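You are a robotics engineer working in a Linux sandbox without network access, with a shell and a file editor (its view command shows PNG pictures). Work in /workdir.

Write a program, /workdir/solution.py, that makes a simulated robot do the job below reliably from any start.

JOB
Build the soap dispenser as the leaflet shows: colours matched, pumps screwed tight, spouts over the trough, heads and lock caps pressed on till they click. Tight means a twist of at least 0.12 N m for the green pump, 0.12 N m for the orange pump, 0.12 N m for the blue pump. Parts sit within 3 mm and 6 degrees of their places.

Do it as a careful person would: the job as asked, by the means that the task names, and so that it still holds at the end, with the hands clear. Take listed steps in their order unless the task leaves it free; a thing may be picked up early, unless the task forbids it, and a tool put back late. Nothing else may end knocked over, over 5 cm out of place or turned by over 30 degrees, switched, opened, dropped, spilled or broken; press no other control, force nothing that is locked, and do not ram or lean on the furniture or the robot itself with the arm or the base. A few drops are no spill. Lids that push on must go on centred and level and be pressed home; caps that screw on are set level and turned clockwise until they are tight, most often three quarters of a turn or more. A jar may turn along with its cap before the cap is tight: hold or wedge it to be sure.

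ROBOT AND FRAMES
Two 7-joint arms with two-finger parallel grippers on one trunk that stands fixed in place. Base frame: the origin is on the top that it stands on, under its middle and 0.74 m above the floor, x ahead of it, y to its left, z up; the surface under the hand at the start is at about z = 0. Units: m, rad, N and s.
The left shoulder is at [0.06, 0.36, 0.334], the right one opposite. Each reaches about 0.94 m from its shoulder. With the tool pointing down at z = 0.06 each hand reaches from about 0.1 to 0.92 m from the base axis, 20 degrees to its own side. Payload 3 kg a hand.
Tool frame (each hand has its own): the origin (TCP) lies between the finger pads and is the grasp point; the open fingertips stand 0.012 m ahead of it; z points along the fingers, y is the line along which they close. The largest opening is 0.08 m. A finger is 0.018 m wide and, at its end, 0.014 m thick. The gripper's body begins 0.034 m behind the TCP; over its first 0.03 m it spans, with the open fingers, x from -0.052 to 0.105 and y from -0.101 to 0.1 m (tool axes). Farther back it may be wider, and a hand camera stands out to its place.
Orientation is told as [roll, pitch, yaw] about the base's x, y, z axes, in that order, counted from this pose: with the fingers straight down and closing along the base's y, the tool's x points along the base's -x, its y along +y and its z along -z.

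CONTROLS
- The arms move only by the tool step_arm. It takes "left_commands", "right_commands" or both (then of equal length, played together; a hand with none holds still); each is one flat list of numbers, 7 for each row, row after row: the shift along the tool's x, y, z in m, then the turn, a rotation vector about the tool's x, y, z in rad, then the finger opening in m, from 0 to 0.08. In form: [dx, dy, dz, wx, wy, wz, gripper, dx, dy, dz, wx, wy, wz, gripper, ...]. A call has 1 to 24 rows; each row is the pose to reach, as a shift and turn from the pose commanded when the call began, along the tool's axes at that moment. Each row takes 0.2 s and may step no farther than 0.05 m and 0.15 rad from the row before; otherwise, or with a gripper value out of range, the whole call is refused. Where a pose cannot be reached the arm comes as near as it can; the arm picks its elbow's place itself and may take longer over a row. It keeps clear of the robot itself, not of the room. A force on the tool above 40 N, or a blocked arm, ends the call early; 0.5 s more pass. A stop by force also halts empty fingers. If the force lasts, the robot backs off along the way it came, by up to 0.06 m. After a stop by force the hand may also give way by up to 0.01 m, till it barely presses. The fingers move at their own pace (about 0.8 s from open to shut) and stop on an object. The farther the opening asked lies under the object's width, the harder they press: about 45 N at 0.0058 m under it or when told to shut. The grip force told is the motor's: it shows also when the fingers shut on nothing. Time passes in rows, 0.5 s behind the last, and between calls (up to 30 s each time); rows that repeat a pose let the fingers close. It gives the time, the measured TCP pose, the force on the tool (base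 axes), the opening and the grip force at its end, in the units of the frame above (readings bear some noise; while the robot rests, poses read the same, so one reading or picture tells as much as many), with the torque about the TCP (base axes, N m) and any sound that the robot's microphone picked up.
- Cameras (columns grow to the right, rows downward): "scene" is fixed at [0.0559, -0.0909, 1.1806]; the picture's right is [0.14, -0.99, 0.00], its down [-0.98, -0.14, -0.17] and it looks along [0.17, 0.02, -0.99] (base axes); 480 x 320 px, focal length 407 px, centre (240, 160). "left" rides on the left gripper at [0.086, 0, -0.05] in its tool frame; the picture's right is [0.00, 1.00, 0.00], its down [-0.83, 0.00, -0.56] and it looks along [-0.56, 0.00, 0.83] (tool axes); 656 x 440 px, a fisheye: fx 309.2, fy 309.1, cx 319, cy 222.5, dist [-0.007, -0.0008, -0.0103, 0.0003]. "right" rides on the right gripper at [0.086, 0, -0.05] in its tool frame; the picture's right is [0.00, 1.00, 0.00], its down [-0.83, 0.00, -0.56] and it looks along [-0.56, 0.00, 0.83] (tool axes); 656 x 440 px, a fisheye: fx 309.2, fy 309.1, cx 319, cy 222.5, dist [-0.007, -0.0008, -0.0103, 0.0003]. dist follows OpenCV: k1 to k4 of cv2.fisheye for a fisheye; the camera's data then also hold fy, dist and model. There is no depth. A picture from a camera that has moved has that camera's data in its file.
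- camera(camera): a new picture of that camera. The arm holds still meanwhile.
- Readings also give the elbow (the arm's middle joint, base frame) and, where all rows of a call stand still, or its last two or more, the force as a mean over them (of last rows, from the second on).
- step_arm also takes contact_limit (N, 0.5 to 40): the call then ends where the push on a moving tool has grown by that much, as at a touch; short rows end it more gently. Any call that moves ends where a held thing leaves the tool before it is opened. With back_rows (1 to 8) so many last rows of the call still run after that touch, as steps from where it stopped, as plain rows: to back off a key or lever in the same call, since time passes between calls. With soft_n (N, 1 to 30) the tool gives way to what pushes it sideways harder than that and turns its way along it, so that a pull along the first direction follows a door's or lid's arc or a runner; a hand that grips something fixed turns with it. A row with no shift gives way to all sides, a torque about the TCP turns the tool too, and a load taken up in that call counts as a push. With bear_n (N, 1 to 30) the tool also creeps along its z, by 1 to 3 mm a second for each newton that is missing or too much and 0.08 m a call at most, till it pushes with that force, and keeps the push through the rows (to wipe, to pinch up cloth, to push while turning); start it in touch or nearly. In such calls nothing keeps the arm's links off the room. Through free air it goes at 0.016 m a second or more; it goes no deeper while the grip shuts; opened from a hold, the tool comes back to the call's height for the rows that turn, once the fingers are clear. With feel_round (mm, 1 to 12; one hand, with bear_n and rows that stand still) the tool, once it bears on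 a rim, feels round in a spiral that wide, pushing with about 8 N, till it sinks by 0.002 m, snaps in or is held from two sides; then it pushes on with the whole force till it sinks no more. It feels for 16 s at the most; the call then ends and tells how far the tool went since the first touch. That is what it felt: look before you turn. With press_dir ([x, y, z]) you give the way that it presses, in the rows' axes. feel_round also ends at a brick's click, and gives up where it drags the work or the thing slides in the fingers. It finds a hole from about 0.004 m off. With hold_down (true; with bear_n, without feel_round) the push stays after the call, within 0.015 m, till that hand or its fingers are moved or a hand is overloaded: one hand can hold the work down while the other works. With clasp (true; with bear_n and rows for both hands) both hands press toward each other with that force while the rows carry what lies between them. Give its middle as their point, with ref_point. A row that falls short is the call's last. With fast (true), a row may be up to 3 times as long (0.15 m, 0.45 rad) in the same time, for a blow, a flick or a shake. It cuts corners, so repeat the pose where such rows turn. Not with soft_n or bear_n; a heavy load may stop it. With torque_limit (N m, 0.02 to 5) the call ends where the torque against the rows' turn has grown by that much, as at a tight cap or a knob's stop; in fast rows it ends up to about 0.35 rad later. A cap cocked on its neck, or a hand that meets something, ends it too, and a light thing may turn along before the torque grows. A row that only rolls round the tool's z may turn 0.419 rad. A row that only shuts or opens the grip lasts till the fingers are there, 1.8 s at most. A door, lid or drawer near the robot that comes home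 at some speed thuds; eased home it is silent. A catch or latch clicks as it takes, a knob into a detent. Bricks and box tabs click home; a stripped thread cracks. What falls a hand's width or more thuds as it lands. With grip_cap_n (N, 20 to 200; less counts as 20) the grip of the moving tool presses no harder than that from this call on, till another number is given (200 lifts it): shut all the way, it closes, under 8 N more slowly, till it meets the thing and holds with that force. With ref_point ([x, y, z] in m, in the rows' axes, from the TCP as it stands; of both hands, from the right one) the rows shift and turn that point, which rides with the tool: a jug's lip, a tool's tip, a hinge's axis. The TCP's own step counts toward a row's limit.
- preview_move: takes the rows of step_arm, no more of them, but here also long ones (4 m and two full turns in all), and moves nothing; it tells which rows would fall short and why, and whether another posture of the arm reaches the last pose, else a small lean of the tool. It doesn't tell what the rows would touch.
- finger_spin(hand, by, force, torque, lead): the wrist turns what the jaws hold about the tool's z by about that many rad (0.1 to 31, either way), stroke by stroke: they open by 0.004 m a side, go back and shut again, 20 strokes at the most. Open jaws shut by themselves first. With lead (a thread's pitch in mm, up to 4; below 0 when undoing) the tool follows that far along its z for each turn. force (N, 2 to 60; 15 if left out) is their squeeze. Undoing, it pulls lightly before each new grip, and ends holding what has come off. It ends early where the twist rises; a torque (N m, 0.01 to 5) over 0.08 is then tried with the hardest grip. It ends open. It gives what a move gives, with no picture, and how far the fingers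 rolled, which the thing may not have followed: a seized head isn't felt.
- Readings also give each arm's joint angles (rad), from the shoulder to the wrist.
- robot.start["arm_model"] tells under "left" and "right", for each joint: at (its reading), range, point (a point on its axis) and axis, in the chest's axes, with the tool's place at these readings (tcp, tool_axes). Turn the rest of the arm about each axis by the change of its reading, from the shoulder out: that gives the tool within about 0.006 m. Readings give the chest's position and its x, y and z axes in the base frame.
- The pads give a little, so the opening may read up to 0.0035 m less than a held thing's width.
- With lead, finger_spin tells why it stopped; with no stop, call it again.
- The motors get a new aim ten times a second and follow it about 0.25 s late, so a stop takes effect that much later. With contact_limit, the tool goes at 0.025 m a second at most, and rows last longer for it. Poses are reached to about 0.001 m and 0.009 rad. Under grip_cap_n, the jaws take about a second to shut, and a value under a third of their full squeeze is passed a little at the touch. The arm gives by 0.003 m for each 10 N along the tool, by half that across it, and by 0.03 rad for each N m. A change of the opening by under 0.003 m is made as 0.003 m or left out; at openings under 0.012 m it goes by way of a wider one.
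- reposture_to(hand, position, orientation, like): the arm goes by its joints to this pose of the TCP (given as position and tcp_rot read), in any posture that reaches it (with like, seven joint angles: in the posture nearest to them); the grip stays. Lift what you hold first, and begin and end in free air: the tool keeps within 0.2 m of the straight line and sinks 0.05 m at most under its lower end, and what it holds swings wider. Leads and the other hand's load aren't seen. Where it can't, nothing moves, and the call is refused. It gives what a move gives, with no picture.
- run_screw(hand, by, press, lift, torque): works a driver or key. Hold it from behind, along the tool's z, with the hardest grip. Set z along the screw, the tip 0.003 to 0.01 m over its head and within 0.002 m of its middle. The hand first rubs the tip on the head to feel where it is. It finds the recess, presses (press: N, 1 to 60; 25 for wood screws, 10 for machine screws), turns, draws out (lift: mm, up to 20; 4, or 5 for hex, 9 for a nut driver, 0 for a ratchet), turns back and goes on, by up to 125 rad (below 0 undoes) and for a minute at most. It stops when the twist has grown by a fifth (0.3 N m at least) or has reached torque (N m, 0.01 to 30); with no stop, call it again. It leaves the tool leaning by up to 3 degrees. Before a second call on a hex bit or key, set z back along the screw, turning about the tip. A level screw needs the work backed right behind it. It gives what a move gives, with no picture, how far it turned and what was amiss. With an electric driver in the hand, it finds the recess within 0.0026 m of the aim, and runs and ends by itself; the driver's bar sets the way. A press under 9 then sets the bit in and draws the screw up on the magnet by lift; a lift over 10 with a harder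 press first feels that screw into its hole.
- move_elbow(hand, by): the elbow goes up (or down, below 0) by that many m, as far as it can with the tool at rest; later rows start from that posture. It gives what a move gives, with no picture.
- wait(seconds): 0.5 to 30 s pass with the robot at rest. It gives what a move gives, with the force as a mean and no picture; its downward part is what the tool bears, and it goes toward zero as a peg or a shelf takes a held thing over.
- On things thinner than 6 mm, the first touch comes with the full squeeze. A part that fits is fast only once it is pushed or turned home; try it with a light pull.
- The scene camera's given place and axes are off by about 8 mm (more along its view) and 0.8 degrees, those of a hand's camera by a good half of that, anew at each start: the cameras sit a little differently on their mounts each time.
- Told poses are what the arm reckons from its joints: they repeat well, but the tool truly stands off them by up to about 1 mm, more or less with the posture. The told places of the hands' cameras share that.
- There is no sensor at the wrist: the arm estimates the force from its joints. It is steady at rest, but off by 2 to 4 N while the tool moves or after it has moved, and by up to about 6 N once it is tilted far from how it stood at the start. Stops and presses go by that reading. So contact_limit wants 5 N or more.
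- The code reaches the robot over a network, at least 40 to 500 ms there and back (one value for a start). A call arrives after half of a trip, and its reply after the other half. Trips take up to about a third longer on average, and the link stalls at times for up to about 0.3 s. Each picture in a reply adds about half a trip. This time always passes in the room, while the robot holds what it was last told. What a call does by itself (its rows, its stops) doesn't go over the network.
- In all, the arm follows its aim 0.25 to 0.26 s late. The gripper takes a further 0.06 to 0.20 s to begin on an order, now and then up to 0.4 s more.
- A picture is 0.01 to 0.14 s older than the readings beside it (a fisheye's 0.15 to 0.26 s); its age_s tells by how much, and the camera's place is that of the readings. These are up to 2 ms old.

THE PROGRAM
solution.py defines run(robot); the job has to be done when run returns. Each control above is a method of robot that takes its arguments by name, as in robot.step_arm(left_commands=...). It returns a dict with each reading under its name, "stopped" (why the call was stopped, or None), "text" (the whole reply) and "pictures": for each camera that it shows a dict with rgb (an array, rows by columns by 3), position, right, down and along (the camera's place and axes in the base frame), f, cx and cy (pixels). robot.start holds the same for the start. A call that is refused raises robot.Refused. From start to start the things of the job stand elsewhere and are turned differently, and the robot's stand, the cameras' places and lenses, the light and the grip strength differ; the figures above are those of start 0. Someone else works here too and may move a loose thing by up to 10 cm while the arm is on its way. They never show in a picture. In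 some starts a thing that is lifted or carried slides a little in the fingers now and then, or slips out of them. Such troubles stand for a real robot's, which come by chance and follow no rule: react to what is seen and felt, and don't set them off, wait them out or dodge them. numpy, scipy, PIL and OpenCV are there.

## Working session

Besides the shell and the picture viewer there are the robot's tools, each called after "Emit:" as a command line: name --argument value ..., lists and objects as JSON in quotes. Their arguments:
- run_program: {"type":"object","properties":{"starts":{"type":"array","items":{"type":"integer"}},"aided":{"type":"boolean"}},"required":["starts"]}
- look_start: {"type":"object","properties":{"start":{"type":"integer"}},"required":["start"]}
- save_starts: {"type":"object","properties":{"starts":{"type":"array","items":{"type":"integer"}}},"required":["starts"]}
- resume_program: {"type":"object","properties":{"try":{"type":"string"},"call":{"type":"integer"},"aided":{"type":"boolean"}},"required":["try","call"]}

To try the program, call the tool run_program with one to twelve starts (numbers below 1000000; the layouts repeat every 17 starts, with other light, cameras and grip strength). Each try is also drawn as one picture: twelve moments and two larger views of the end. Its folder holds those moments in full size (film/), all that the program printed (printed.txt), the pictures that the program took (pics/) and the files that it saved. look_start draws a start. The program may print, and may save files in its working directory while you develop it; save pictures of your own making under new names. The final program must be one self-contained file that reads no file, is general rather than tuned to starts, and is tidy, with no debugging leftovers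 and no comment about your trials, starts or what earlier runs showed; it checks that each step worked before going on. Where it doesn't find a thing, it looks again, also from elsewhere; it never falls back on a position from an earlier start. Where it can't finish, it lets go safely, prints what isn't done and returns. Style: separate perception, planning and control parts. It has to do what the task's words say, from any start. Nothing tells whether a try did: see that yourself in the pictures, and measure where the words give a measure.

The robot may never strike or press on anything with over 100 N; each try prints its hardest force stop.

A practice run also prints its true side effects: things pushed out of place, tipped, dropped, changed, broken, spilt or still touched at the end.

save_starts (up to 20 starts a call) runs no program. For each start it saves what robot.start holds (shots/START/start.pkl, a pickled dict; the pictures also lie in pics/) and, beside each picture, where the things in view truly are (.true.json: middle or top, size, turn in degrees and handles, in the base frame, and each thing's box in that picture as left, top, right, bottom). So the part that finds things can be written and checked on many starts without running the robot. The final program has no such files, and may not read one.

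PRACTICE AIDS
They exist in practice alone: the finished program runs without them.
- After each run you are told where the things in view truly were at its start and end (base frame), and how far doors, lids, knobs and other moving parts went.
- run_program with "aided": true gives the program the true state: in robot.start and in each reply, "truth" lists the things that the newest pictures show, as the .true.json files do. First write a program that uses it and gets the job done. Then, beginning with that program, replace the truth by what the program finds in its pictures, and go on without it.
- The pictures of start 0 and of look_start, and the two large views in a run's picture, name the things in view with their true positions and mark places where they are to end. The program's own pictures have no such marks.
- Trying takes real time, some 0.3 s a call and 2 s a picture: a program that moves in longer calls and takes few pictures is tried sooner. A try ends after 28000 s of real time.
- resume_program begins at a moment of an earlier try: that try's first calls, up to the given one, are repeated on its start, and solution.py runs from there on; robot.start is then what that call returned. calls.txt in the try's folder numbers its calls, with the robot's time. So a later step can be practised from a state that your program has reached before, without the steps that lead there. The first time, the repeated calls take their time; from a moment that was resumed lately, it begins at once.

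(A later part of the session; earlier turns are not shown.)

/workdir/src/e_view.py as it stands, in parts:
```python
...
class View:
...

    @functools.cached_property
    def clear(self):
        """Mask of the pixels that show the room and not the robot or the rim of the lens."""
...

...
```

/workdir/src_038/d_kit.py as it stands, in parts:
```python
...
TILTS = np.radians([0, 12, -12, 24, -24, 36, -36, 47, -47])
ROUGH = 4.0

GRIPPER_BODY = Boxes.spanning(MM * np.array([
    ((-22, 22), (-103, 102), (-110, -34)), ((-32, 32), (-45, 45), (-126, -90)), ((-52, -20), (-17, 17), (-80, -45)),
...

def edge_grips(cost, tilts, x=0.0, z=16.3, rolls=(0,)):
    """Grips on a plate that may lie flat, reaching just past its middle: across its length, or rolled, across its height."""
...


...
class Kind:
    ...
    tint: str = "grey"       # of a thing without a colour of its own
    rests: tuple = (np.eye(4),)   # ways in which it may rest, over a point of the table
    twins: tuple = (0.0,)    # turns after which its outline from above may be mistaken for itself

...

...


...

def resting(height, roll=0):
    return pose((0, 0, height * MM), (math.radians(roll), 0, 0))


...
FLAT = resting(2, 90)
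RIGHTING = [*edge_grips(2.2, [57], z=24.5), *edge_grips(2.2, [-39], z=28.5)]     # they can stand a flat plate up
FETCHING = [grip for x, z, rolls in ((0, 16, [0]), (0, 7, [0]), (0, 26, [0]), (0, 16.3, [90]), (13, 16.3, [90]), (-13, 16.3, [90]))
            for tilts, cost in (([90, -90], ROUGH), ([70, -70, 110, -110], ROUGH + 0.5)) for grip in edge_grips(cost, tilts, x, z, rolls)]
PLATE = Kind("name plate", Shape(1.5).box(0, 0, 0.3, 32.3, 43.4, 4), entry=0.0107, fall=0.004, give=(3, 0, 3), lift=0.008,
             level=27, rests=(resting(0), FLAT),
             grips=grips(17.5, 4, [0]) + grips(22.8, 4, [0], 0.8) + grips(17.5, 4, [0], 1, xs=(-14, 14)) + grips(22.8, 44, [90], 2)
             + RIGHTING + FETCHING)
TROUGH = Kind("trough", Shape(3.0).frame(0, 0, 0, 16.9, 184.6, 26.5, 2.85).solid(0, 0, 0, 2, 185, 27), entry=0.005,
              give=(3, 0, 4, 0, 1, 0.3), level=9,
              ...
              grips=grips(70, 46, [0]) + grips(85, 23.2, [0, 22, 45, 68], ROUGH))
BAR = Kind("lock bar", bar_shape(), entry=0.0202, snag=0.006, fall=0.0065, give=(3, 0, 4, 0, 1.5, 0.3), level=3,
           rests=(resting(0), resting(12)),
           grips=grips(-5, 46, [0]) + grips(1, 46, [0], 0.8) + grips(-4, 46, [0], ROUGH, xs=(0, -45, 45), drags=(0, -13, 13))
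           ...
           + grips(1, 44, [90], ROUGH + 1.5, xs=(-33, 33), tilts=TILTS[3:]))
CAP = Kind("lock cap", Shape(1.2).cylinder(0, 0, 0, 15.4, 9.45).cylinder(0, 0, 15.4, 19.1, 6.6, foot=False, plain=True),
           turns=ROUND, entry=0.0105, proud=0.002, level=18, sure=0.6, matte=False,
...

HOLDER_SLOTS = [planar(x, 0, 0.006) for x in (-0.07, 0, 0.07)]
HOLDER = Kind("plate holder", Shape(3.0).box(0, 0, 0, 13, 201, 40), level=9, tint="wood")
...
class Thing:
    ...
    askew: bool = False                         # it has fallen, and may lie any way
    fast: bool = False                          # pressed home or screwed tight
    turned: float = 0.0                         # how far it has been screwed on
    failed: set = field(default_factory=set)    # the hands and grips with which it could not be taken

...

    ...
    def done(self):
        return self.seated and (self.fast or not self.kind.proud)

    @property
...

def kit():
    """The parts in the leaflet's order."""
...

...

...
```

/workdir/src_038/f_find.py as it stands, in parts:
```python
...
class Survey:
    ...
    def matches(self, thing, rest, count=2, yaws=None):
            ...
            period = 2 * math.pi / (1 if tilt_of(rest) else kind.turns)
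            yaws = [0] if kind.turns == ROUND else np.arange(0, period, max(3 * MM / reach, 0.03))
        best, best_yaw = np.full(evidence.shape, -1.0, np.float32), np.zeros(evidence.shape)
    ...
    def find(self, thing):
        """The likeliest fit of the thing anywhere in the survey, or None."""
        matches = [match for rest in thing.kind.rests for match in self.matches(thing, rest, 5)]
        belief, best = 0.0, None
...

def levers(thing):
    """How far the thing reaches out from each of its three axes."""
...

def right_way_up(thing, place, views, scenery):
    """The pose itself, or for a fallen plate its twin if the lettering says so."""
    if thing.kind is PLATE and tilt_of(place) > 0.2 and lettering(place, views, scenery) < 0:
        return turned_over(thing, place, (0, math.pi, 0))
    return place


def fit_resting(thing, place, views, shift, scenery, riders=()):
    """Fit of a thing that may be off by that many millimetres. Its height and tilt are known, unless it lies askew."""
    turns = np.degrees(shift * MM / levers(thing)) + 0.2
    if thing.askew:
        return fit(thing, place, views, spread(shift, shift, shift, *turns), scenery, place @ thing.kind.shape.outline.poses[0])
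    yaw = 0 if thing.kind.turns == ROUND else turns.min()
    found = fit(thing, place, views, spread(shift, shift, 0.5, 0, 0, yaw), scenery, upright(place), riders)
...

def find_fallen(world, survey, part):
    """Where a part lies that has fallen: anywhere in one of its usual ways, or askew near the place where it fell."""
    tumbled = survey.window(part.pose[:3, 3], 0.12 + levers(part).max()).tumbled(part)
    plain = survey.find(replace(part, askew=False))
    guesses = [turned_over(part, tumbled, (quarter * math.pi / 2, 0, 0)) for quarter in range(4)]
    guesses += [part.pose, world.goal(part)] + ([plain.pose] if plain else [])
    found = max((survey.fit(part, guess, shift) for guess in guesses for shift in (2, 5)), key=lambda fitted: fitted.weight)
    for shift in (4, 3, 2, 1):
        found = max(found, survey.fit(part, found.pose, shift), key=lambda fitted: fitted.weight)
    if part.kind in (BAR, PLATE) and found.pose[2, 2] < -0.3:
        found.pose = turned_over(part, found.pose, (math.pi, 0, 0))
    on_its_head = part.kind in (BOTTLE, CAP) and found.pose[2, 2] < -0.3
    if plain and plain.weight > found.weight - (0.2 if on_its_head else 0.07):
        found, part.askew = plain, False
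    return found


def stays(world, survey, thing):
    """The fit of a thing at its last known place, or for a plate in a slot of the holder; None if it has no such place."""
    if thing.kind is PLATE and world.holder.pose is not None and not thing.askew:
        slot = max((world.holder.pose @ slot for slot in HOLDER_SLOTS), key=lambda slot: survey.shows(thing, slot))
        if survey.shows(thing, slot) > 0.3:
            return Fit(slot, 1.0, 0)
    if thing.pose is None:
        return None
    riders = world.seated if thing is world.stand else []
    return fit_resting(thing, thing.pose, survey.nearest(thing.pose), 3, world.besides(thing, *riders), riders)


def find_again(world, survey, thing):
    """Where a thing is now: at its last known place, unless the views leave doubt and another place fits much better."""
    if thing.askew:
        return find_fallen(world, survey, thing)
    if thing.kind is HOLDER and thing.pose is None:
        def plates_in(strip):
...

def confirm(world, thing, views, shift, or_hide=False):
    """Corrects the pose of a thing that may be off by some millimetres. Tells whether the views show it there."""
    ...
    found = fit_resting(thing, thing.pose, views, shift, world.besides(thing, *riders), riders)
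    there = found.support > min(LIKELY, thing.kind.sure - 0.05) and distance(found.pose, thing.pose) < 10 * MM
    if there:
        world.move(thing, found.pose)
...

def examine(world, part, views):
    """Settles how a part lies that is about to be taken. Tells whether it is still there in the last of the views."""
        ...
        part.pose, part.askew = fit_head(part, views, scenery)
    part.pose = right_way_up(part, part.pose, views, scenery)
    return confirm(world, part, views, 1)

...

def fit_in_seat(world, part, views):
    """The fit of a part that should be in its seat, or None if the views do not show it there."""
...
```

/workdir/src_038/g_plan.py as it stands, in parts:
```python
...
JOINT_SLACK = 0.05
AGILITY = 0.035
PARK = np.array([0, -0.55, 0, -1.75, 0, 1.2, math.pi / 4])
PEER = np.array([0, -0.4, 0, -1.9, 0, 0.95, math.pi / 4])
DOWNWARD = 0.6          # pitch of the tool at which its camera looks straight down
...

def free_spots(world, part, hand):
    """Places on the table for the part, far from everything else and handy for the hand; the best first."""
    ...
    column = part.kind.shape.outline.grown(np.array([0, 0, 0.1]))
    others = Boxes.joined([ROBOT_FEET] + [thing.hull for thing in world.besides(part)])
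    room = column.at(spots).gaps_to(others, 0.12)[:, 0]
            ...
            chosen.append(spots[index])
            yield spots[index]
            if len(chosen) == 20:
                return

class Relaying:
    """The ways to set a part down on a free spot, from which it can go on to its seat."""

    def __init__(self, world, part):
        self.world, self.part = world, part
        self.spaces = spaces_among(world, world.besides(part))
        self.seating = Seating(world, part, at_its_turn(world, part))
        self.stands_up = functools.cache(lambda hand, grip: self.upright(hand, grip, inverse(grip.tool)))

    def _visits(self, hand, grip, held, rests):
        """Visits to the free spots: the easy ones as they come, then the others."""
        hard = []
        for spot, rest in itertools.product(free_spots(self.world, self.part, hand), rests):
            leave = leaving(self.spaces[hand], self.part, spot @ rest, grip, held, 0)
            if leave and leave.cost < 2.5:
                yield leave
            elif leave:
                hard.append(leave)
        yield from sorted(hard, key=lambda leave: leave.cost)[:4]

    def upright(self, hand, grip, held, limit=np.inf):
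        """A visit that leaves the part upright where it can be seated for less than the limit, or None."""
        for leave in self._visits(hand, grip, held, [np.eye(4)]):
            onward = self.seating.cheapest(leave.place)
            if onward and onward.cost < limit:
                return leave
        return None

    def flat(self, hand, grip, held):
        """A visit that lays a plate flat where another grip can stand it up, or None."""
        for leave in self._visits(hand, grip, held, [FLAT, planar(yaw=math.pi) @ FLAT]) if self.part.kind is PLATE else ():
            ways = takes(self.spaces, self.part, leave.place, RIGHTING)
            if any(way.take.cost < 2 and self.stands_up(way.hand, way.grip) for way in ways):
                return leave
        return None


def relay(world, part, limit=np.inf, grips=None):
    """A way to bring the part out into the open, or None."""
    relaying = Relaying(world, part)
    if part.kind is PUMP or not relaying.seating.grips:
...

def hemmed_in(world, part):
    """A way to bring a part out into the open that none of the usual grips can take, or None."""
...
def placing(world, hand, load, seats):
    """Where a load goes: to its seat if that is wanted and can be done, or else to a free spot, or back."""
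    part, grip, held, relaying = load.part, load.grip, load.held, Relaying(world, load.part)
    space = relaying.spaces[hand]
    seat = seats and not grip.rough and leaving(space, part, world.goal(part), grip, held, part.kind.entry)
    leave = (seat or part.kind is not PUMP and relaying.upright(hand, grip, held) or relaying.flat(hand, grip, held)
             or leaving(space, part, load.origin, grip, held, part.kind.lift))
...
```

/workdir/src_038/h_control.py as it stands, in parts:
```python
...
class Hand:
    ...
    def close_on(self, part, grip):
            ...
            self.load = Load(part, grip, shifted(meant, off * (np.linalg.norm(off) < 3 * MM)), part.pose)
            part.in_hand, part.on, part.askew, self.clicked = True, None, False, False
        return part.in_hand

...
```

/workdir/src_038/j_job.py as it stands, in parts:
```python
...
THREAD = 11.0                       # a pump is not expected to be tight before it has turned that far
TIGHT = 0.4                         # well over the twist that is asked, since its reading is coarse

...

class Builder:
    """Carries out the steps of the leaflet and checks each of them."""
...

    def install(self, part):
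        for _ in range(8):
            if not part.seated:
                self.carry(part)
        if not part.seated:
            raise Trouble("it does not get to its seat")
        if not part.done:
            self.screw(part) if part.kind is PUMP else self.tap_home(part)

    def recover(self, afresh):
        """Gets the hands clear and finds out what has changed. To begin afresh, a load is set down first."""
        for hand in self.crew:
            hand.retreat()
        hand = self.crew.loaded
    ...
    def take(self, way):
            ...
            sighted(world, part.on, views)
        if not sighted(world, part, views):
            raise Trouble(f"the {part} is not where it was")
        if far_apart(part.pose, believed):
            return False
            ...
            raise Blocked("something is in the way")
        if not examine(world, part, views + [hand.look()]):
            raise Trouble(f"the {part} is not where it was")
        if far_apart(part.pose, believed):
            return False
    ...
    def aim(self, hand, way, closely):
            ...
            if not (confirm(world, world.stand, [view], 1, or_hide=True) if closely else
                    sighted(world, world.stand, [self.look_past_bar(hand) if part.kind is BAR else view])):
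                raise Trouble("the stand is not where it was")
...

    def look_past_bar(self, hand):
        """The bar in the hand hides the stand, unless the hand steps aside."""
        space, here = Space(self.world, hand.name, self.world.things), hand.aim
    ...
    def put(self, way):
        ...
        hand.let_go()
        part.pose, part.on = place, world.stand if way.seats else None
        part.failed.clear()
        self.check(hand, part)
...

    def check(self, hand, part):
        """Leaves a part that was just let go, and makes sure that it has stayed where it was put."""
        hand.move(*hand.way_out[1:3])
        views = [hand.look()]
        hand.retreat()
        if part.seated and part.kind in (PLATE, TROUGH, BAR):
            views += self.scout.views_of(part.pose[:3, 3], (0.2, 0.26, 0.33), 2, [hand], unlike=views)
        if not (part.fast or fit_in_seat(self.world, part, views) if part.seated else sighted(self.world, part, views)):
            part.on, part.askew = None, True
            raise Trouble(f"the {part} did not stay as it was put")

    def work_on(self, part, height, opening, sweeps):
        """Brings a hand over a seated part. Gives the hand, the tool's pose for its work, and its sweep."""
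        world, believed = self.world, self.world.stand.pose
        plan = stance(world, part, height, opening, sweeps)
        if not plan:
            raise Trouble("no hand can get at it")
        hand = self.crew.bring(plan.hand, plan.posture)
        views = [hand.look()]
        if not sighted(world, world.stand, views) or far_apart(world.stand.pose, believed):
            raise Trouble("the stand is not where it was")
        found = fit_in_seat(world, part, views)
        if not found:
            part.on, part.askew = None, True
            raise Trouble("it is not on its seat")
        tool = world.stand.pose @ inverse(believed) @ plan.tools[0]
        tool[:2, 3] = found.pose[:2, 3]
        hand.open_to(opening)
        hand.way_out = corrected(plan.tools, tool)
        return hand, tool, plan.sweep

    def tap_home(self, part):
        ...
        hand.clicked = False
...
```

View /workdir/pics/a.png

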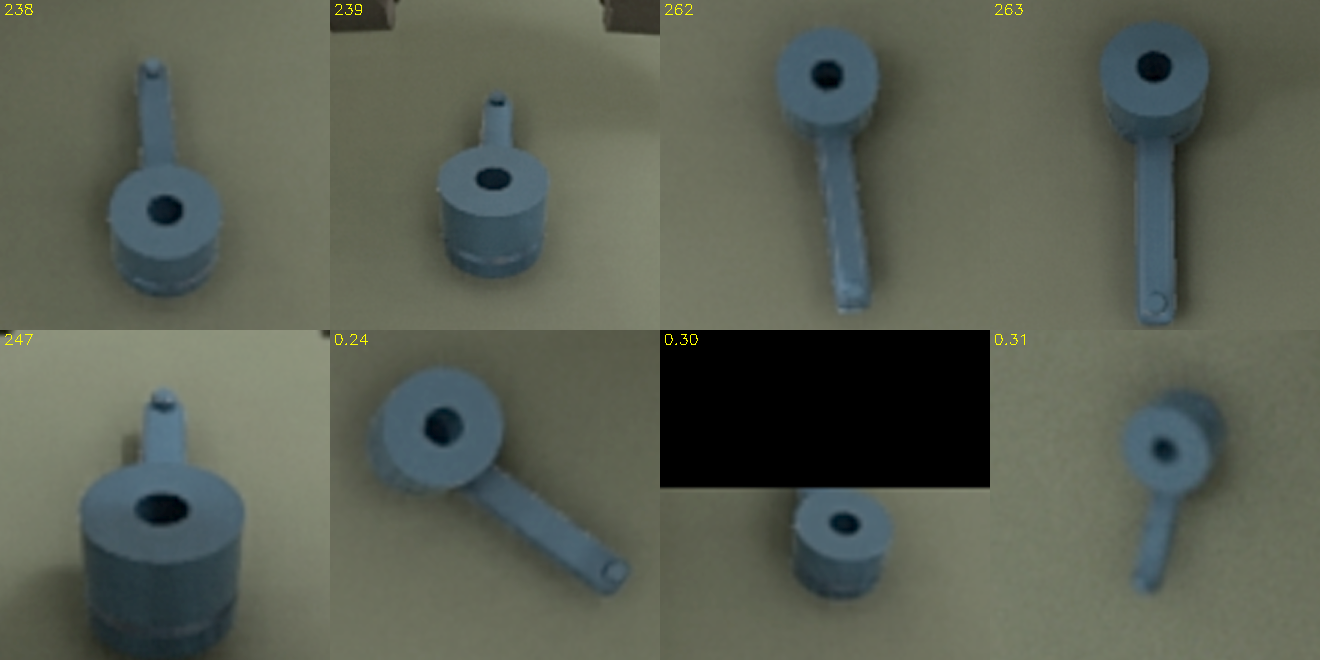

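```bash
cd /workdir && cat ed.py | head -20; cat > e_kit.py <<'E'
from ed import *
sub('d','''def edge_grips(''','''def side_grips(tips, width, aside, cost=1.0, y=0.0, yaw=0.0, tilts=(55, 72, 90, -47)):
    """Grips that come low from one side, that far off the middle, and so also reach the part when that side is up."""
    return [grip for tilt in tilts for grip in grips(tips, width, [yaw + 180 * (tilt < 0)], cost, [aside], y, tilts=np.radians([tilt]))]


def turning_grips(width, aside, y=0.0, yaw=0.0):
    """Side grips that keep clear of the table both before and after a quarter turn."""
    return side_grips(1.1, width, aside, ROUGH, y, yaw, (53, -35))


def when(rest, some_grips):
    """Grips that are told for a part as it lies in the rest."""
    return [replace(grip, tool=inverse(rest) @ grip.tool) for grip in some_grips]


def edge_grips(''')
sub('d','''    rests: tuple = (np.eye(4),)   # ways in which it may rest, over a point of the table
''','''    rests: tuple = (UPRIGHT,)     # ways in which it may rest, over a point of the table
    falls: tuple = ()        # more of them, after a fall
    lays: tuple = ()         # ways in which it may be laid down to be taken anew
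''')
sub('d','''ROUGH = 4.0
''','''ROUGH = 4.0
UPRIGHT = np.eye(4)
''')
sub('d','''def resting(height, roll=0):
    return pose((0, 0, height * MM), (math.radians(roll), 0, 0))
''','''def resting(height, roll=0.0, pitch=0.0):
    return pose((0, 0, height * MM), (math.radians(roll), 0, 0)) @ pose(turn=(0, math.radians(pitch), 0))
''')
sub('d','''level=27, rests=(resting(0), FLAT),''','''level=27, rests=(UPRIGHT, FLAT), lays=(FLAT,),''')
sub('d','''RIGHTING = [*edge_grips(2.2, [57], z=24.5), *edge_grips(2.2, [-39], z=28.5)]     # they can stand a flat plate up
''','''RIGHTING = [*edge_grips(2.2, [57], z=24.5), *edge_grips(2.2, [-39], z=28.5)]     # they can stand a flat plate up
''')
cut('d','TROUGH = Kind(','BAR = Kind(','''CAPSIZED, ON_ITS_WALL = resting(16.9, 180), resting(16.1, 90)
TROUGH = Kind("trough", Shape(3.0).frame(0, 0, 0, 16.9, 184.6, 26.5, 2.85).solid(0, 0, 0, 2, 185, 27), entry=0.005,
              give=(3, 0, 4, 0, 1, 0.3), level=9, falls=(CAPSIZED, ON_ITS_WALL), lays=(resting(95.2, 0, -90),),
              grips=grips(5.2, 2.7, [0, 180], y=-14.65) + grips(5.2, 2.7, [0, 180], 1, xs=(-45, 45), y=-14.65)
              + grips(5.2, 2.7, [90], 2, xs=(-93.65, 93.65)) + grips(3, 32, [0], ROUGH, xs=(0, -45, 45, -80, 80))
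              + when(CAPSIZED, grips(3, 32, [0], ROUGH, xs=(-80, 80), tilts=TILTS[::2]))
              + when(ON_ITS_WALL, grips(17, 17, [0], ROUGH, xs=(-80, 80), y=-8.45, tilts=TILTS[::2])))
BOTTLE = Kind("bottle", Shape().box(0, 0, 0.7, 81.5, 44.6, 44.6).cylinder(0, 0, 81.5, 102, 11.6).hole(0, 0, 10, 102, 8.7),
              turns=4, entry=0.0208, give=(2, 0, 3), level=42, sure=0.36,
              rests=(UPRIGHT, resting(22.7, 90)), lays=(resting(22.7, 90),), twins=(0, 0.5, -0.5),
              grips=grips(70, 46, [0]) + side_grips(68, 46, 0, tilts=(58, 74, 90)) + grips(85, 23.2, [0, 22, 45, 68], ROUGH))
''')
cut('d','CAP = Kind(','HOLDER_SLOTS =','''CAP_OVER = resting(19.1, 180)
CAP = Kind("lock cap", Shape(1.2).cylinder(0, 0, 0, 15.4, 9.45).cylinder(0, 0, 15.4, 19.1, 6.6, foot=False, plain=True).socket(3.7),
           turns=ROUND, entry=0.0105, proud=0.002, level=18, sure=0.6, matte=False,
           falls=(resting(9.45, 90), CAP_OVER), lays=(resting(10, 90),),
           grips=grips(3, 19, [0]) + side_grips(3, 19, 6.6) + grips(8, 19, [0], ROUGH)
           + grips(6, 19, [0], ROUGH + 0.5, drags=(-25, 25)) + when(CAP_OVER, turning_grips(19, 6.6)))
PUMP = Kind("pump", Shape(1.5).cylinder(0, 0, 0, 19, 16).cylinder(0, 0, 19, 25, 7.3)
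            .cylinder(0, 0, 25, 36.5, 3.5, plain=True).cylinder(0, 0, -66, 0, 2.6, plain=True),
            turns=ROUND, entry=0.08, proud=0.0065, lift=0.068, level=9,
            rests=(resting(90),), falls=(resting(16, 90),), lays=(resting(16, 90),),
            grips=grips(3, 32, [0]) + side_grips(3, 32, 1.5))
NODDING, HEAD_OVER = resting(5, 20), resting(19.5, 0, 180)
HEAD = Kind("pump head", Shape(1.5).cylinder(0, 0, 0, 14, 10.3).cylinder(0, 0, 14, 19.5, 11.5).box(0, -30.5, 13.2, 19.3, 6.6, 41)
            .socket(3.5), turns=1, entry=0.0115, proud=0.005, give=(0, 0, 0, 0, 0, 6), lift=0.01, level=15,
            rests=(UPRIGHT, resting(8), NODDING), falls=(HEAD_OVER, resting(10.3, 9.2, 85), resting(10.3, 9.2, -85)),
            lays=(resting(12.5, 0, 92), resting(12.5, 0, -92)),
            grips=grips(3, 23, [90, -90]) + grips(9, 23, [90, -90], 0.6) + grips(6, 23, [65, 115, -65, -115], 1.2)
            + grips(9, 62.5, [0, 180], ROUGH, y=-19.75) + grips(9, 6.6, [90, -90], ROUGH + 0.5, y=-30)
            + grips(6, 23, [90, -90], ROUGH + 0.5, drags=(-23, 23))
            + turning_grips(62.5, 7.6, -19.75, 9.2) + turning_grips(62.5, -7.6, -19.75, 170.8)
            + when(HEAD_OVER, turning_grips(62.5, 3.6, -19.75) + turning_grips(62.5, -3.6, -19.75, 180)))

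''')
sub('d','rests=(resting(0), resting(12)),','rests=(UPRIGHT, resting(12)),')
sub('d','''    fast: bool = False                          # pressed home or screwed tight
''','''    handled: bool = False                       # it has been in a hand, or has fallen
    fast: bool = False                          # seen to sit well, pressed home or screwed tight
''')
sub('d','''        return self.seated and (self.fast or not self.kind.proud)
''','''        return self.seated and self.fast

    @property
    def rests(self):
        return self.kind.rests + self.kind.falls * self.handled
''')
sub('d','''def kit():''','''def settled(part, place, reach):
    """The pose in which the part rests within reach of the place, or else the place itself."""
    corners, best = part.kind.shape.outline.corners()[0], place
    for rest, twin in itertools.product(part.rests, alike(part, place)):
        level = planar(yaw=yaw_of(twin @ inverse(rest))) @ rest
        moves = apply(twin, corners) - apply(level, corners)
        if np.abs(moves[:, 2]).max() < reach:
            reach, best = np.abs(moves[:, 2]).max(), shifted(level, moves.mean(0) * (1, 1, 0))
    return best


def kit():''')
sub('b','''    @functools.cached_property
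    def boxes(self):''','''    def socket(self, radius):
        """The dark mouth of a hole in the middle of the underside."""
        return self.cylinder(0, 0, -0.02, 0, radius, foot=False, plain=True)

    @functools.cached_property
    def boxes(self):''')
E
python3 e_kit.py
cat > e_find.py <<'E'
from ed import *
sub('f','''yaws = [0] if kind.turns == ROUND else np.arange(''','''yaws = [0] if spins(thing, rest) else np.arange(''')
sub('f','''for rest in thing.kind.rests for match''','''for rest in thing.rests for match''')
sub('f','''def levers(thing):''','''def spins(thing, place):
    """Whether the thing looks the same however it is turned on the spot."""
    return thing.kind.turns == ROUND and abs(place[2, 2]) > 0.9


def levers(thing):''')
sub('f','''yaw = 0 if thing.kind.turns == ROUND else turns.min()''','''yaw = 0 if spins(thing, place) else turns.min()''')
cut('f','def right_way_up(','def fit_resting(','''def right_way_up(thing, place, views, scenery):
    """The pose itself, or for a part that may have fallen its twin the other way up, if the views speak for that."""
    twin = turned_over(thing, place, (0, math.pi, 0))
    if thing.kind is PLATE and tilt_of(place) > 0.2 and lettering(place, views, scenery) < 0:
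        return twin
    if thing.handled and thing.kind in (TROUGH, CAP, HEAD):
        this, other = (fit_resting(thing, guess, views, 2, scenery) for guess in (place, twin))
        if other.support > this.support + 0.04:
            return other.pose
    return place


''')
cut('f','def find_fallen(','def find_again(','''def find_fallen(world, survey, part):
    """Where a part lies that has fallen: anywhere in one of its usual ways, or askew near the place where it fell."""
    part.handled = True
    at_rest, axis = replace(part, askew=False), (0, 1, 0) if part.kind is HEAD else (1, 0, 0)
    tumbled = survey.window(part.pose[:3, 3], 0.12 + levers(part).max()).tumbled(part)
    plain = survey.find(at_rest)
    guesses = [turned_over(part, tumbled, quarter * math.pi / 2 * np.array(axis)) for quarter in range(4)]
    guesses += [part.pose, world.goal(part)] + ([plain.pose] if plain else [])
    found = max((survey.fit(part, guess, shift) for guess in guesses for shift in (2, 5)), key=lambda fitted: fitted.weight)
    for shift in (4, 3, 2, 1):
        found = max(found, survey.fit(part, found.pose, shift), key=lambda fitted: fitted.weight)
    if part.kind in (BAR, PLATE) and found.pose[2, 2] < -0.3:
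        found.pose = turned_over(part, found.pose, (math.pi, 0, 0))
    rest = settled(part, found.pose, 4.5 * MM)
    if rest is not found.pose:
        found, part.askew = replace(found, pose=survey.fit(at_rest, rest, 1).pose), False
    if plain and plain.weight > found.weight - (0.2 if part.kind is BOTTLE and found.pose[2, 2] < -0.3 else 0.07 * part.askew):
        found, part.askew = plain, False
    return found


def stays(world, survey, thing):
    """The fit of a thing at its last known place, or for a plate in a slot of the holder; None if it has no such place."""
    if thing.kind is PLATE and world.holder.pose is not None and not thing.handled:
        slot = max((world.holder.pose @ slot for slot in HOLDER_SLOTS), key=lambda slot: survey.shows(thing, slot))
        if survey.shows(thing, slot) > 0.3:
            return Fit(slot, 1.0, 0)
    if thing.pose is None:
        return None
    riders = world.seated if thing is world.stand else []
    return fit_resting(thing, thing.pose, survey.nearest(thing.pose), 3, world.besides(thing, *riders), riders)


''')
sub('f','''    there = found.support > min(LIKELY, thing.kind.sure - 0.05) and distance(found.pose, thing.pose) < 10 * MM
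''','''    there = believable(thing, found) and distance(found.pose, thing.pose) < 10 * MM
''')
sub('f','''def confirm(''','''def believable(thing, found):
    """Whether a fit shows the thing where it was expected. Chance gives less support to a fit with many points."""
    return found.support > min(LIKELY, thing.kind.sure - 0.05) - 0.08 * (found.count > 1000)


def confirm(''')
sub('f','''def examine(''','''def fit_slotted(world, plate, views):
    """A plate stands in its slot of the holder or leans against one side of it. Gives its pose and whether it leans."""
    slot = min((world.holder.pose @ slot for slot in HOLDER_SLOTS), key=lambda slot: distance(slot, plate.pose))
    fits = [fit(plate, slot @ pose(turn=(lean, 0, 0)), views, spread(1.5, 0.7, 0.5, 2, 0.3, 1.5), world.besides(plate))
            for lean in (0, 0.25, -0.25)]
    place = max(fits, key=lambda found: found.support).pose
    return (place, True) if tilt_of(place) > 0.12 else (plate.pose, plate.askew)


def examine(''')
sub('f','''    part.pose = right_way_up(part, part.pose, views, scenery)
    return confirm''','''    if part.on is world.holder:
        part.pose, part.askew = fit_slotted(world, part, views)
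    part.pose = right_way_up(part, part.pose, views, scenery)
    return confirm''')
s=open('src/f_find.py').read(); i=s.index('def fit_in_seat(')
open('src/f_find.py','w').write(s[:i]+'''def beside_stand(world, view, part):
    """The view, corrected so that it shows the stand just where it is thought to be."""
    stand, riders, view = world.stand, [rider for rider in world.seated if rider is not part], copy.copy(view)
    found = fit(stand, stand.pose, [view], spread(1.5, 1.5, 1, 0.3, 0.3, 0.6), world.besides(stand, *riders), riders=riders)
    view.tool = stand.pose @ inverse(found.pose) @ view.tool
    return view


def fit_in_seat(world, part, views):
    """The pose of a part that is in its seat or caught a little over it, or None if the views do not show it there."""
    views, proud, options = [beside_stand(world, view, part) for view in views], part.kind.proud / MM, []
    for rise in [proud / 2] if proud else [0, 2.5, 5]:
        tilts = np.degrees((0.8 + rise / 2) * MM / levers(part))
        play = spread(0.7, 0.7, 2.5 if proud else 0.5, *tilts[:2], 0.3)
        found = fit(part, raised(part.pose, rise * MM), views, play, world.besides(part))
        options.append((found.support - 0.01 * rise, found))
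    found = max(options, key=lambda option: option[0])[1]
    return found.pose if believable(part, found) else None
''')
E
python3 e_find.py
cat > e_plan.py <<'E'
from ed import *
cut('g','def free_spots(','    others = Boxes.joined([ROBOT_FEET]','''def can_rest(part, grip, rest):
    """Whether the hand keeps clear of the table when it holds the part in this rest."""
    tools = np.array(alike(part, raised(rest, part.kind.fall))) @ grip.tool
    return hand_boxes(grip.open).at(tools).bounds()[0][..., 2].min(1).max() > FINGER_GAP


def free_spots(world, part, hand, rest):
    """Places on the table for the part to rest so, far from everything else and handy for the hand; the best first."""
    low, high = np.maximum(world.table[0] + 0.15, (0.14, -0.75)), np.minimum(world.table[1] - 0.15, (0.62, 0.75))
    yaws = np.arange(0, 2 * math.pi / (1 if tilt_of(rest) else part.kind.turns), math.pi / 4)
    spots = np.array([planar(x, y, 0, yaw) for x in np.arange(low[0], high[0], 0.04)
                      for y in np.arange(low[1], high[1], 0.04) for yaw in yaws])
    low, high = part.kind.shape.outline.at(rest).bounds()
    column = Boxes.spanning(np.c_[low[0], high[0] + (0, 0, 0.1)])
''')
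sub('g','''            yield spots[index]
            if len(chosen) == 20:''','''            yield spots[index] @ rest
            if len(chosen) == max(20, 5 * len(yaws)):''')
cut('g','class Relaying:','def hemmed_in(','''class Relaying:
    """The ways to set a part down on a free spot, from which it can go on to its seat.

    It is stood upright if that can be done. A plate, or a part that was found toppled, may be laid down instead.
    """

    def __init__(self, world, part, origin):
        self.world, self.part = world, part
        self.spaces = spaces_among(world, world.besides(part))
        self.seating = Seating(world, part, at_its_turn(world, part))
        self.uprights = [UPRIGHT] * (part.kind is not PUMP)
        self.lays = part.kind.lays * (part.kind is PLATE or tilt_of(origin) > 0.6)
        self.stands_up = functools.cache(lambda hand, grip: self.upright(hand, grip, inverse(grip.tool)))

    def usable(self, grips, rests):
        return [grip for grip in grips if any(can_rest(self.part, grip, rest) for rest in rests)]

    def _visits(self, hand, grip, held, rests):
        """Visits to the free spots: the easy ones as they come, then the others."""
        hard = []
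        for rest in rests:
            for place in free_spots(self.world, self.part, hand, rest) if can_rest(self.part, grip, rest) else ():
                leave = leaving(self.spaces[hand], self.part, place, grip, held, 0)
                if leave and leave.cost < 2.5:
                    yield leave
                elif leave:
                    hard.append(leave)
        yield from sorted(hard, key=lambda leave: leave.cost)[:4]

    def upright(self, hand, grip, held, limit=np.inf):
        """A visit that leaves the part upright where it can be seated for less than the limit, or None."""
        for leave in self._visits(hand, grip, held, self.uprights):
            onward = self.seating.cheapest(leave.place)
            if onward and onward.cost < limit:
                # A plate that is held by its ends would turn in the fingers at a touch, and topple.
                return replace(leave, short=max(leave.short, 0.7 * MM * (self.part.kind is PLATE and grip.width > 0.01)))
        return None

    def lying(self, hand, grip, held):
        """A visit that lays the part down where another grip can stand it up or seat it, or None."""
        righting = self.usable(self.part.kind.grips, self.uprights)
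        for leave in self._visits(hand, grip, held, self.lays):
            place = settled(self.part, leave.place, ROLL)
            ways = takes(self.spaces, self.part, place, righting)
            if any(way.take.cost < 2 and self.stands_up(way.hand, way.grip) for way in ways) or self.seating.cheapest(place):
                return leave
        return None


def relay(world, part, limit=np.inf, grips=None):
    """A way to bring the part out into the open, or None."""
    relaying = Relaying(world, part, part.pose)
    stages = [(relaying.uprights, functools.partial(relaying.upright, limit=limit)), (relaying.lays * math.isinf(limit), relaying.lying)]
    for rests, leave in stages:
        usable = relaying.usable(grips or part.kind.grips, rests)
        for way in easiest_takes(world, part, world.besides(part), 12, usable)[:5] if usable and relaying.seating.grips else ():
            way.leave = leave(way.hand, way.grip, inverse(way.grip.tool))
            if way.leave:
                return way
    return None


''')
sub('g','''load.held, Relaying(world, load.part)''','''load.held, Relaying(world, load.part, load.origin)''')
sub('g','''(seat or part.kind is not PUMP and relaying.upright(hand, grip, held) or relaying.flat(hand, grip, held)''','''(seat or relaying.upright(hand, grip, held) or relaying.lying(hand, grip, held)''')
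sub('g','''AGILITY = 0.035
''','''AGILITY = 0.035
ROLL = 0.015            # how far a part may settle after it is laid down
''')
sub('h','''            part.in_hand, part.on, part.askew, self.clicked = True, None, False, False
''','''            part.in_hand, part.handled, part.on, part.askew, self.clicked = True, True, None, False, False
''')
cut('j','    def install(','    def recover(','''    def install(self, part):
        for _ in range(10):
            if not part.seated:
                self.carry(part)
            elif part.kind is PUMP:
                self.screw(part)
            elif not part.fast:
                self.tap_home(part) if part.kind.proud else self.inspect(part)
            if part.done:
                return
        raise Trouble("it does not get to its seat")

''')
sub('j','''            elif part.kind is PUMP:
                self.screw(part)
            elif not part.fast:
                self.tap_home(part) if part.kind.proud else self.inspect(part)
''','''            elif not part.fast:
                (self.screw if part.kind is PUMP else self.tap_home if part.kind.proud else self.inspect)(part)
''')
sub('j','''        if not sighted(world, part, views):
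            raise Trouble(f"the {part} is not where it was")
''','''        if not sighted(world, part, views):
            raise lost(part)
''')
sub('j','''        if not examine(world, part, views + [hand.look()]):
            raise Trouble(f"the {part} is not where it was")
''','''        if not examine(world, part, views + [hand.look()]):
            raise lost(part)
''')
sub('j','''class Builder:''','''def lost(part):
    """The trouble that a part is not seen where it should be. One that has been handled may have toppled."""
    if part.handled:
        part.on, part.askew, part.fast = None, True, False
    return Trouble(f"the {part} is not where it should be")


class Builder:''')
sub('j','''[self.look_past_bar(hand) if part.kind is BAR else view]''','''[self.look_past_load(hand) if part.kind in (TROUGH, BAR) else view]''')
sub('j','''    def look_past_bar(self, hand):
        """The bar in the hand hides the stand, unless the hand steps aside."""''','''    def look_past_load(self, hand):
        """A long part in the hand hides the stand, unless the hand steps aside."""''')
sub('j','''        part.pose, part.on = place, world.stand if way.seats else None
''','''        part.pose, part.on = (place, world.stand) if way.seats else (settled(part, place, ROLL), None)
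''')
cut('j','    def check(','    def work_on(','''    def check(self, hand, part):
        """Leaves a part that was just let go, and makes sure that it has stayed where it was put."""
        hand.move(*hand.way_out[1:3])
        views = [hand.look()]
        hand.retreat()
        if not part.seated:
            if not sighted(self.world, part, views):
                raise lost(part)
        elif not part.kind.proud:
            self.inspect(part, views, [hand])
        elif not part.fast:
            self.find_seated(part, views)

    def inspect(self, part, views=(), hands=None):
        """Looks from several sides whether a part sits well. One that is caught on a rim or leans is to be set anew."""
        world = self.world
        views = [*views, *self.scout.views_of(part.pose[:3, 3], (0.2, 0.26, 0.33), 3 - len(views), hands, unlike=views)]
        if not views or not sighted(world, world.stand, views):
            raise Trouble("the stand is not where it was")
        place = fit_in_seat(world, part, views)
        if place is None:
            raise lost(part)
        part.fast = sits(world, part, place) and (part.kind is not PLATE or tilt_of(place) < LEAN)
        if not part.fast:
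            print(f"{part}: it does not sit well")
            part.pose, part.on, part.askew = place, None, True

    def find_seated(self, part, views):
        """The pose of a part that is on its seat and is yet to be pressed or screwed home."""
        place = fit_in_seat(self.world, part, views)
        if place is None or not sits(self.world, part, place):
            raise lost(part)
        return place

''')
sub('j','''        found = fit_in_seat(world, part, views)
        if not found:
            part.on, part.askew = None, True
            raise Trouble("it is not on its seat")
        tool = world.stand.pose @ inverse(believed) @ plan.tools[0]
        tool[:2, 3] = found.pose[:2, 3]
''','''        tool = world.stand.pose @ inverse(believed) @ plan.tools[0]
        tool[:2, 3] = self.find_seated(part, views)[:2, 3]
''')
sub('j','''        found = pump.turned < THREAD and fit_in_seat(self.world, pump, [hand.look()])
        if found and found.pose[2, 3] > pump.seat[2, 3] + pump.kind.proud / 2:
''','''        place = fit_in_seat(self.world, pump, [hand.look()]) if pump.turned < THREAD else None
        if place is not None and place[2, 3] > pump.seat[2, 3] + pump.kind.proud / 2:
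''')
sub('j','''TIGHT = 0.4 ''','''LEAN = math.radians(2.2)            # a plate that seems to lean more may sink against the side of its slot
TIGHT = 0.4 ''')
E
python3 e_plan.py; python3 -c "
from lib import *
for k in (PLATE,TROUGH,BOTTLE,CAP,PUMP,HEAD):
    p=Thing(k,handled=True); R=list(p.rests)+list(k.lays)
    print(k.name,len(k.grips),[ (round(float(k.shape.hull.at(r).bounds()[0][:,2].min())*1000,1), sum(can_rest(p,g,r) for g in k.grips)) for r in R])
p=Thing(HEAD,handled=True)
for g in HEAD.grips[-8:]: print([round(float(hand_boxes(g.open).at(r@g.tool).bounds()[0][:,2].min())*1000,1) for r in (UPRIGHT,*HEAD.falls,*HEAD.lays)],[round(float(PALM.at(r@g.tool).bounds()[0][:,2].min())*1000,1) for r in (UPRIGHT,*HEAD.falls,*HEAD.lays)], PALM.gaps_to(HEAD.shape.hull.at(inverse(g.tool)),0.01).min().round(4))
print([r[2,:3] for r in HEAD.falls])
"
```

```text
def sub(f,a,b):
    f=f if '/' in f or f.endswith('.py') else [x for x in __import__('glob').glob(f'src/{f}_*.py')][0]
    s=open(f).read(); assert s.count(a)==1,(f,a,s.count(a)); open(f,'w').write(s.replace(a,b))
def cut(f,a,b,new):
    f=f if '/' in f or f.endswith('.py') else [x for x in __import__('glob').glob(f'src/{f}_*.py')][0]
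    s=open(f).read(); assert s.count(a)==1,(f,a,s.count(a)); i=s.index(a); j=s.index(b,i+1) if b else len(s); open(f,'w').write(s[:i]+new+s[j:])
name plate 83 [(0.3, np.int64(44)), (0.0, np.int64(38)), (0.0, np.int64(38))]
trough 137 [(0.0, np.int64(99)), (-0.0, np.int64(6)), (0.0, np.int64(10)), (0.1, np.int64(137))]
bottle 48 [(0.7, np.int64(48)), (0.4, np.int64(7)), (0.4, np.int64(7))]
lock cap 42 [(-0.0, np.int64(31)), (0.0, np.int64(3)), (-0.0, np.int64(1)), (0.6, np.int64(4))]
pump 13 [(24.0, np.int64(13)), (0.0, np.int64(5)), (0.0, np.int64(5))]
pump head 152 [(-0.0, np.int64(128)), (8.0, np.int64(132)), (-0.0, np.int64(95)), (-0.0, np.int64(2)), (-1.6, np.int64(2)), (-1.6, np.int64(2)), (0.3, np.int64(1)), (0.3, np.int64(1))]
[1.1, -121.7, -143.3, 1.0, -139.8, -5.8] [1.1, -121.7, -143.3, 5.6, -139.8, -5.8] 0.01
[0.4, -128.0, -124.0, 1.4, -122.4, -2.5] [0.4, -128.0, -124.0, 5.0, -122.4, -2.1] 0.01
[1.1, -121.7, 1.0, -122.5, -5.8, -122.9] [1.1, -121.7, 5.6, -122.5, -5.8, -122.9] 0.01
[0.4, -128.0, 1.4, -124.0, -2.5, -122.4] [0.4, -128.0, 5.0, -124.0, -2.1, -122.4] 0.01
[-121.7, 1.1, -19.6, -143.3, 0.3, -117.8] [-121.7, 1.1, -19.6, -143.3, 0.3, -117.8] 0.01
[-128.0, 0.4, -14.0, -122.1, 1.5, -117.4] [-128.0, 0.4, -14.0, -122.1, 1.5, -117.4] 0.01
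[-121.7, 1.1, -125.5, -19.6, -117.8, 0.3] [-121.7, 1.1, -125.5, -19.6, -117.8, 0.3] 0.01
[-128.0, 0.4, -122.1, -14.0, -117.4, 1.5] [-128.0, 0.4, -122.1, -14.0, -117.4, 1.5] 0.01
[array([-0.,  0., -1.]), array([-0.9834,  0.1599,  0.086 ]), array([0.9834, 0.1599, 0.086 ])]
```

```bash
cd /workdir && cat > e1.py <<'E'
from ed import *
sub('d','tilts=(55, 72, 90, -47)','tilts=(60, 75, 90, -47)')
sub('d','tilts=(58, 74, 90)','tilts=(60, 75, 90)')
cut('d','def turning_grips(','def when(','''def turning_grips(tips, width, aside, y=0.0, yaw=0.0):
    """Side grips that keep clear of the table both before and after nearly a quarter turn."""
    return side_grips(tips, width, aside, ROUGH, y, yaw, (50.5, -32.5))


''')
sub('d','turning_grips(19, 6.6)','turning_grips(1.2, 19, 6)')
sub('d','lays=(resting(10, 90),)','lays=(resting(11.8, 98),)')
sub('d','lays=(resting(12.5, 0, 92), resting(12.5, 0, -92))','lays=(resting(15, 0, 100), resting(15, 0, -100))')
sub('d','turning_grips(62.5, 7.6, -19.75, 9.2) + turning_grips(62.5, -7.6, -19.75, 170.8)','turning_grips(3, 62.5, 8, -19.75, 9.2) + turning_grips(3, 62.5, -8, -19.75, 170.8)')
sub('d','turning_grips(62.5, 3.6, -19.75) + turning_grips(62.5, -3.6, -19.75, 180)','turning_grips(1.2, 62.5, 3, -19.75) + turning_grips(1.2, 62.5, -3, -19.75, 180)')
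sub('g','ROLL = 0.015 ','ROLL = 0.02  ')
sub('g','''    return hand_boxes(grip.open).at(tools).bounds()[0][..., 2].min(1).max() > FINGER_GAP
''','''    palm, tips = (boxes.at(tools).bounds()[0][..., 2].min(1) for boxes in (PALM, fingers(grip.open)))
    return np.any((palm > PALM_GAP) & (tips > FINGER_GAP))
''')
E
python3 e1.py; python3 -c "
from lib import *
for k in (PLATE,TROUGH,BOTTLE,CAP,PUMP,HEAD):
    p=Thing(k,handled=True); R=list(p.rests)+list(k.lays)
    print(k.name,len(k.grips),[ (round(float(k.shape.hull.at(r).bounds()[0][:,2].min())*1000,1), int(sum(can_rest(p,g,r) for g in k.grips))) for r in R],[show(settled(p,l,ROLL)) for l in k.lays])
p=Thing(HEAD,handled=True)
for g in HEAD.grips[-8:]: print([(i,round(float(fingers(g.open).at(r@g.tool).bounds()[0][:,2].min())*1000,1),round(float(PALM.at(r@g.tool).bounds()[0][:,2].min())*1000,1)) for i,r in enumerate((UPRIGHT,*HEAD.falls,*HEAD.lays)) if PALM.at(r@g.tool).bounds()[0][:,2].min()>-0.004])
p=Thing(CAP,handled=True)
for g in CAP.grips[-2:]: print([can_rest(p,g,r) for r in (*CAP.falls,*CAP.lays)])
"
```

```text
name plate 83 [(0.3, 44), (0.0, 38), (0.0, 38)] ['[0. 0. 2.] yaw 0.00 tilt 90.00']
trough 137 [(0.0, 99), (-0.0, 6), (0.0, 10), (0.1, 137)] ['[ 0.   0.  95.2] yaw 0.00 tilt 90.00']
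bottle 48 [(0.7, 48), (0.4, 7), (0.4, 7)] ['[ 0.   0.  22.7] yaw 0.00 tilt 90.00']
lock cap 42 [(-0.0, 31), (0.0, 4), (-0.0, 2), (0.3, 5)] ['[0.   0.09 9.45] yaw 0.00 tilt 90.00']
pump 13 [(24.0, 13), (0.0, 5), (0.0, 5)] ['[ 0.  0. 16.] yaw 0.00 tilt 90.00']
pump head 152 [(-0.0, 130), (8.0, 132), (-0.0, 95), (-0.0, 4), (-1.6, 1), (-1.6, 1), (0.3, 2), (0.3, 2)] ['[-0.11 -0.12 10.3 ] yaw 61.31 tilt 85.06', '[ 0.11 -0.12 10.3 ] yaw -61.31 tilt 85.06']
[(0, 3.0, 6.1), (3, 1.5, 1.6)]
[(0, 3.0, 6.8), (3, 2.1, 2.6)]
[(0, 3.0, 6.1), (2, 1.5, 1.6)]
[(0, 3.0, 6.8), (2, 2.1, 2.6)]
[(1, 1.2, 4.3), (4, 2.4, 11.7)]
[(1, 1.2, 5.0), (4, 2.6, 9.4)]
[(1, 1.2, 4.3), (5, 2.4, 11.7)]
[(1, 1.2, 5.0), (5, 2.6, 9.4)]
[np.False_, np.True_, np.True_]
[np.False_, np.True_, np.True_]
```

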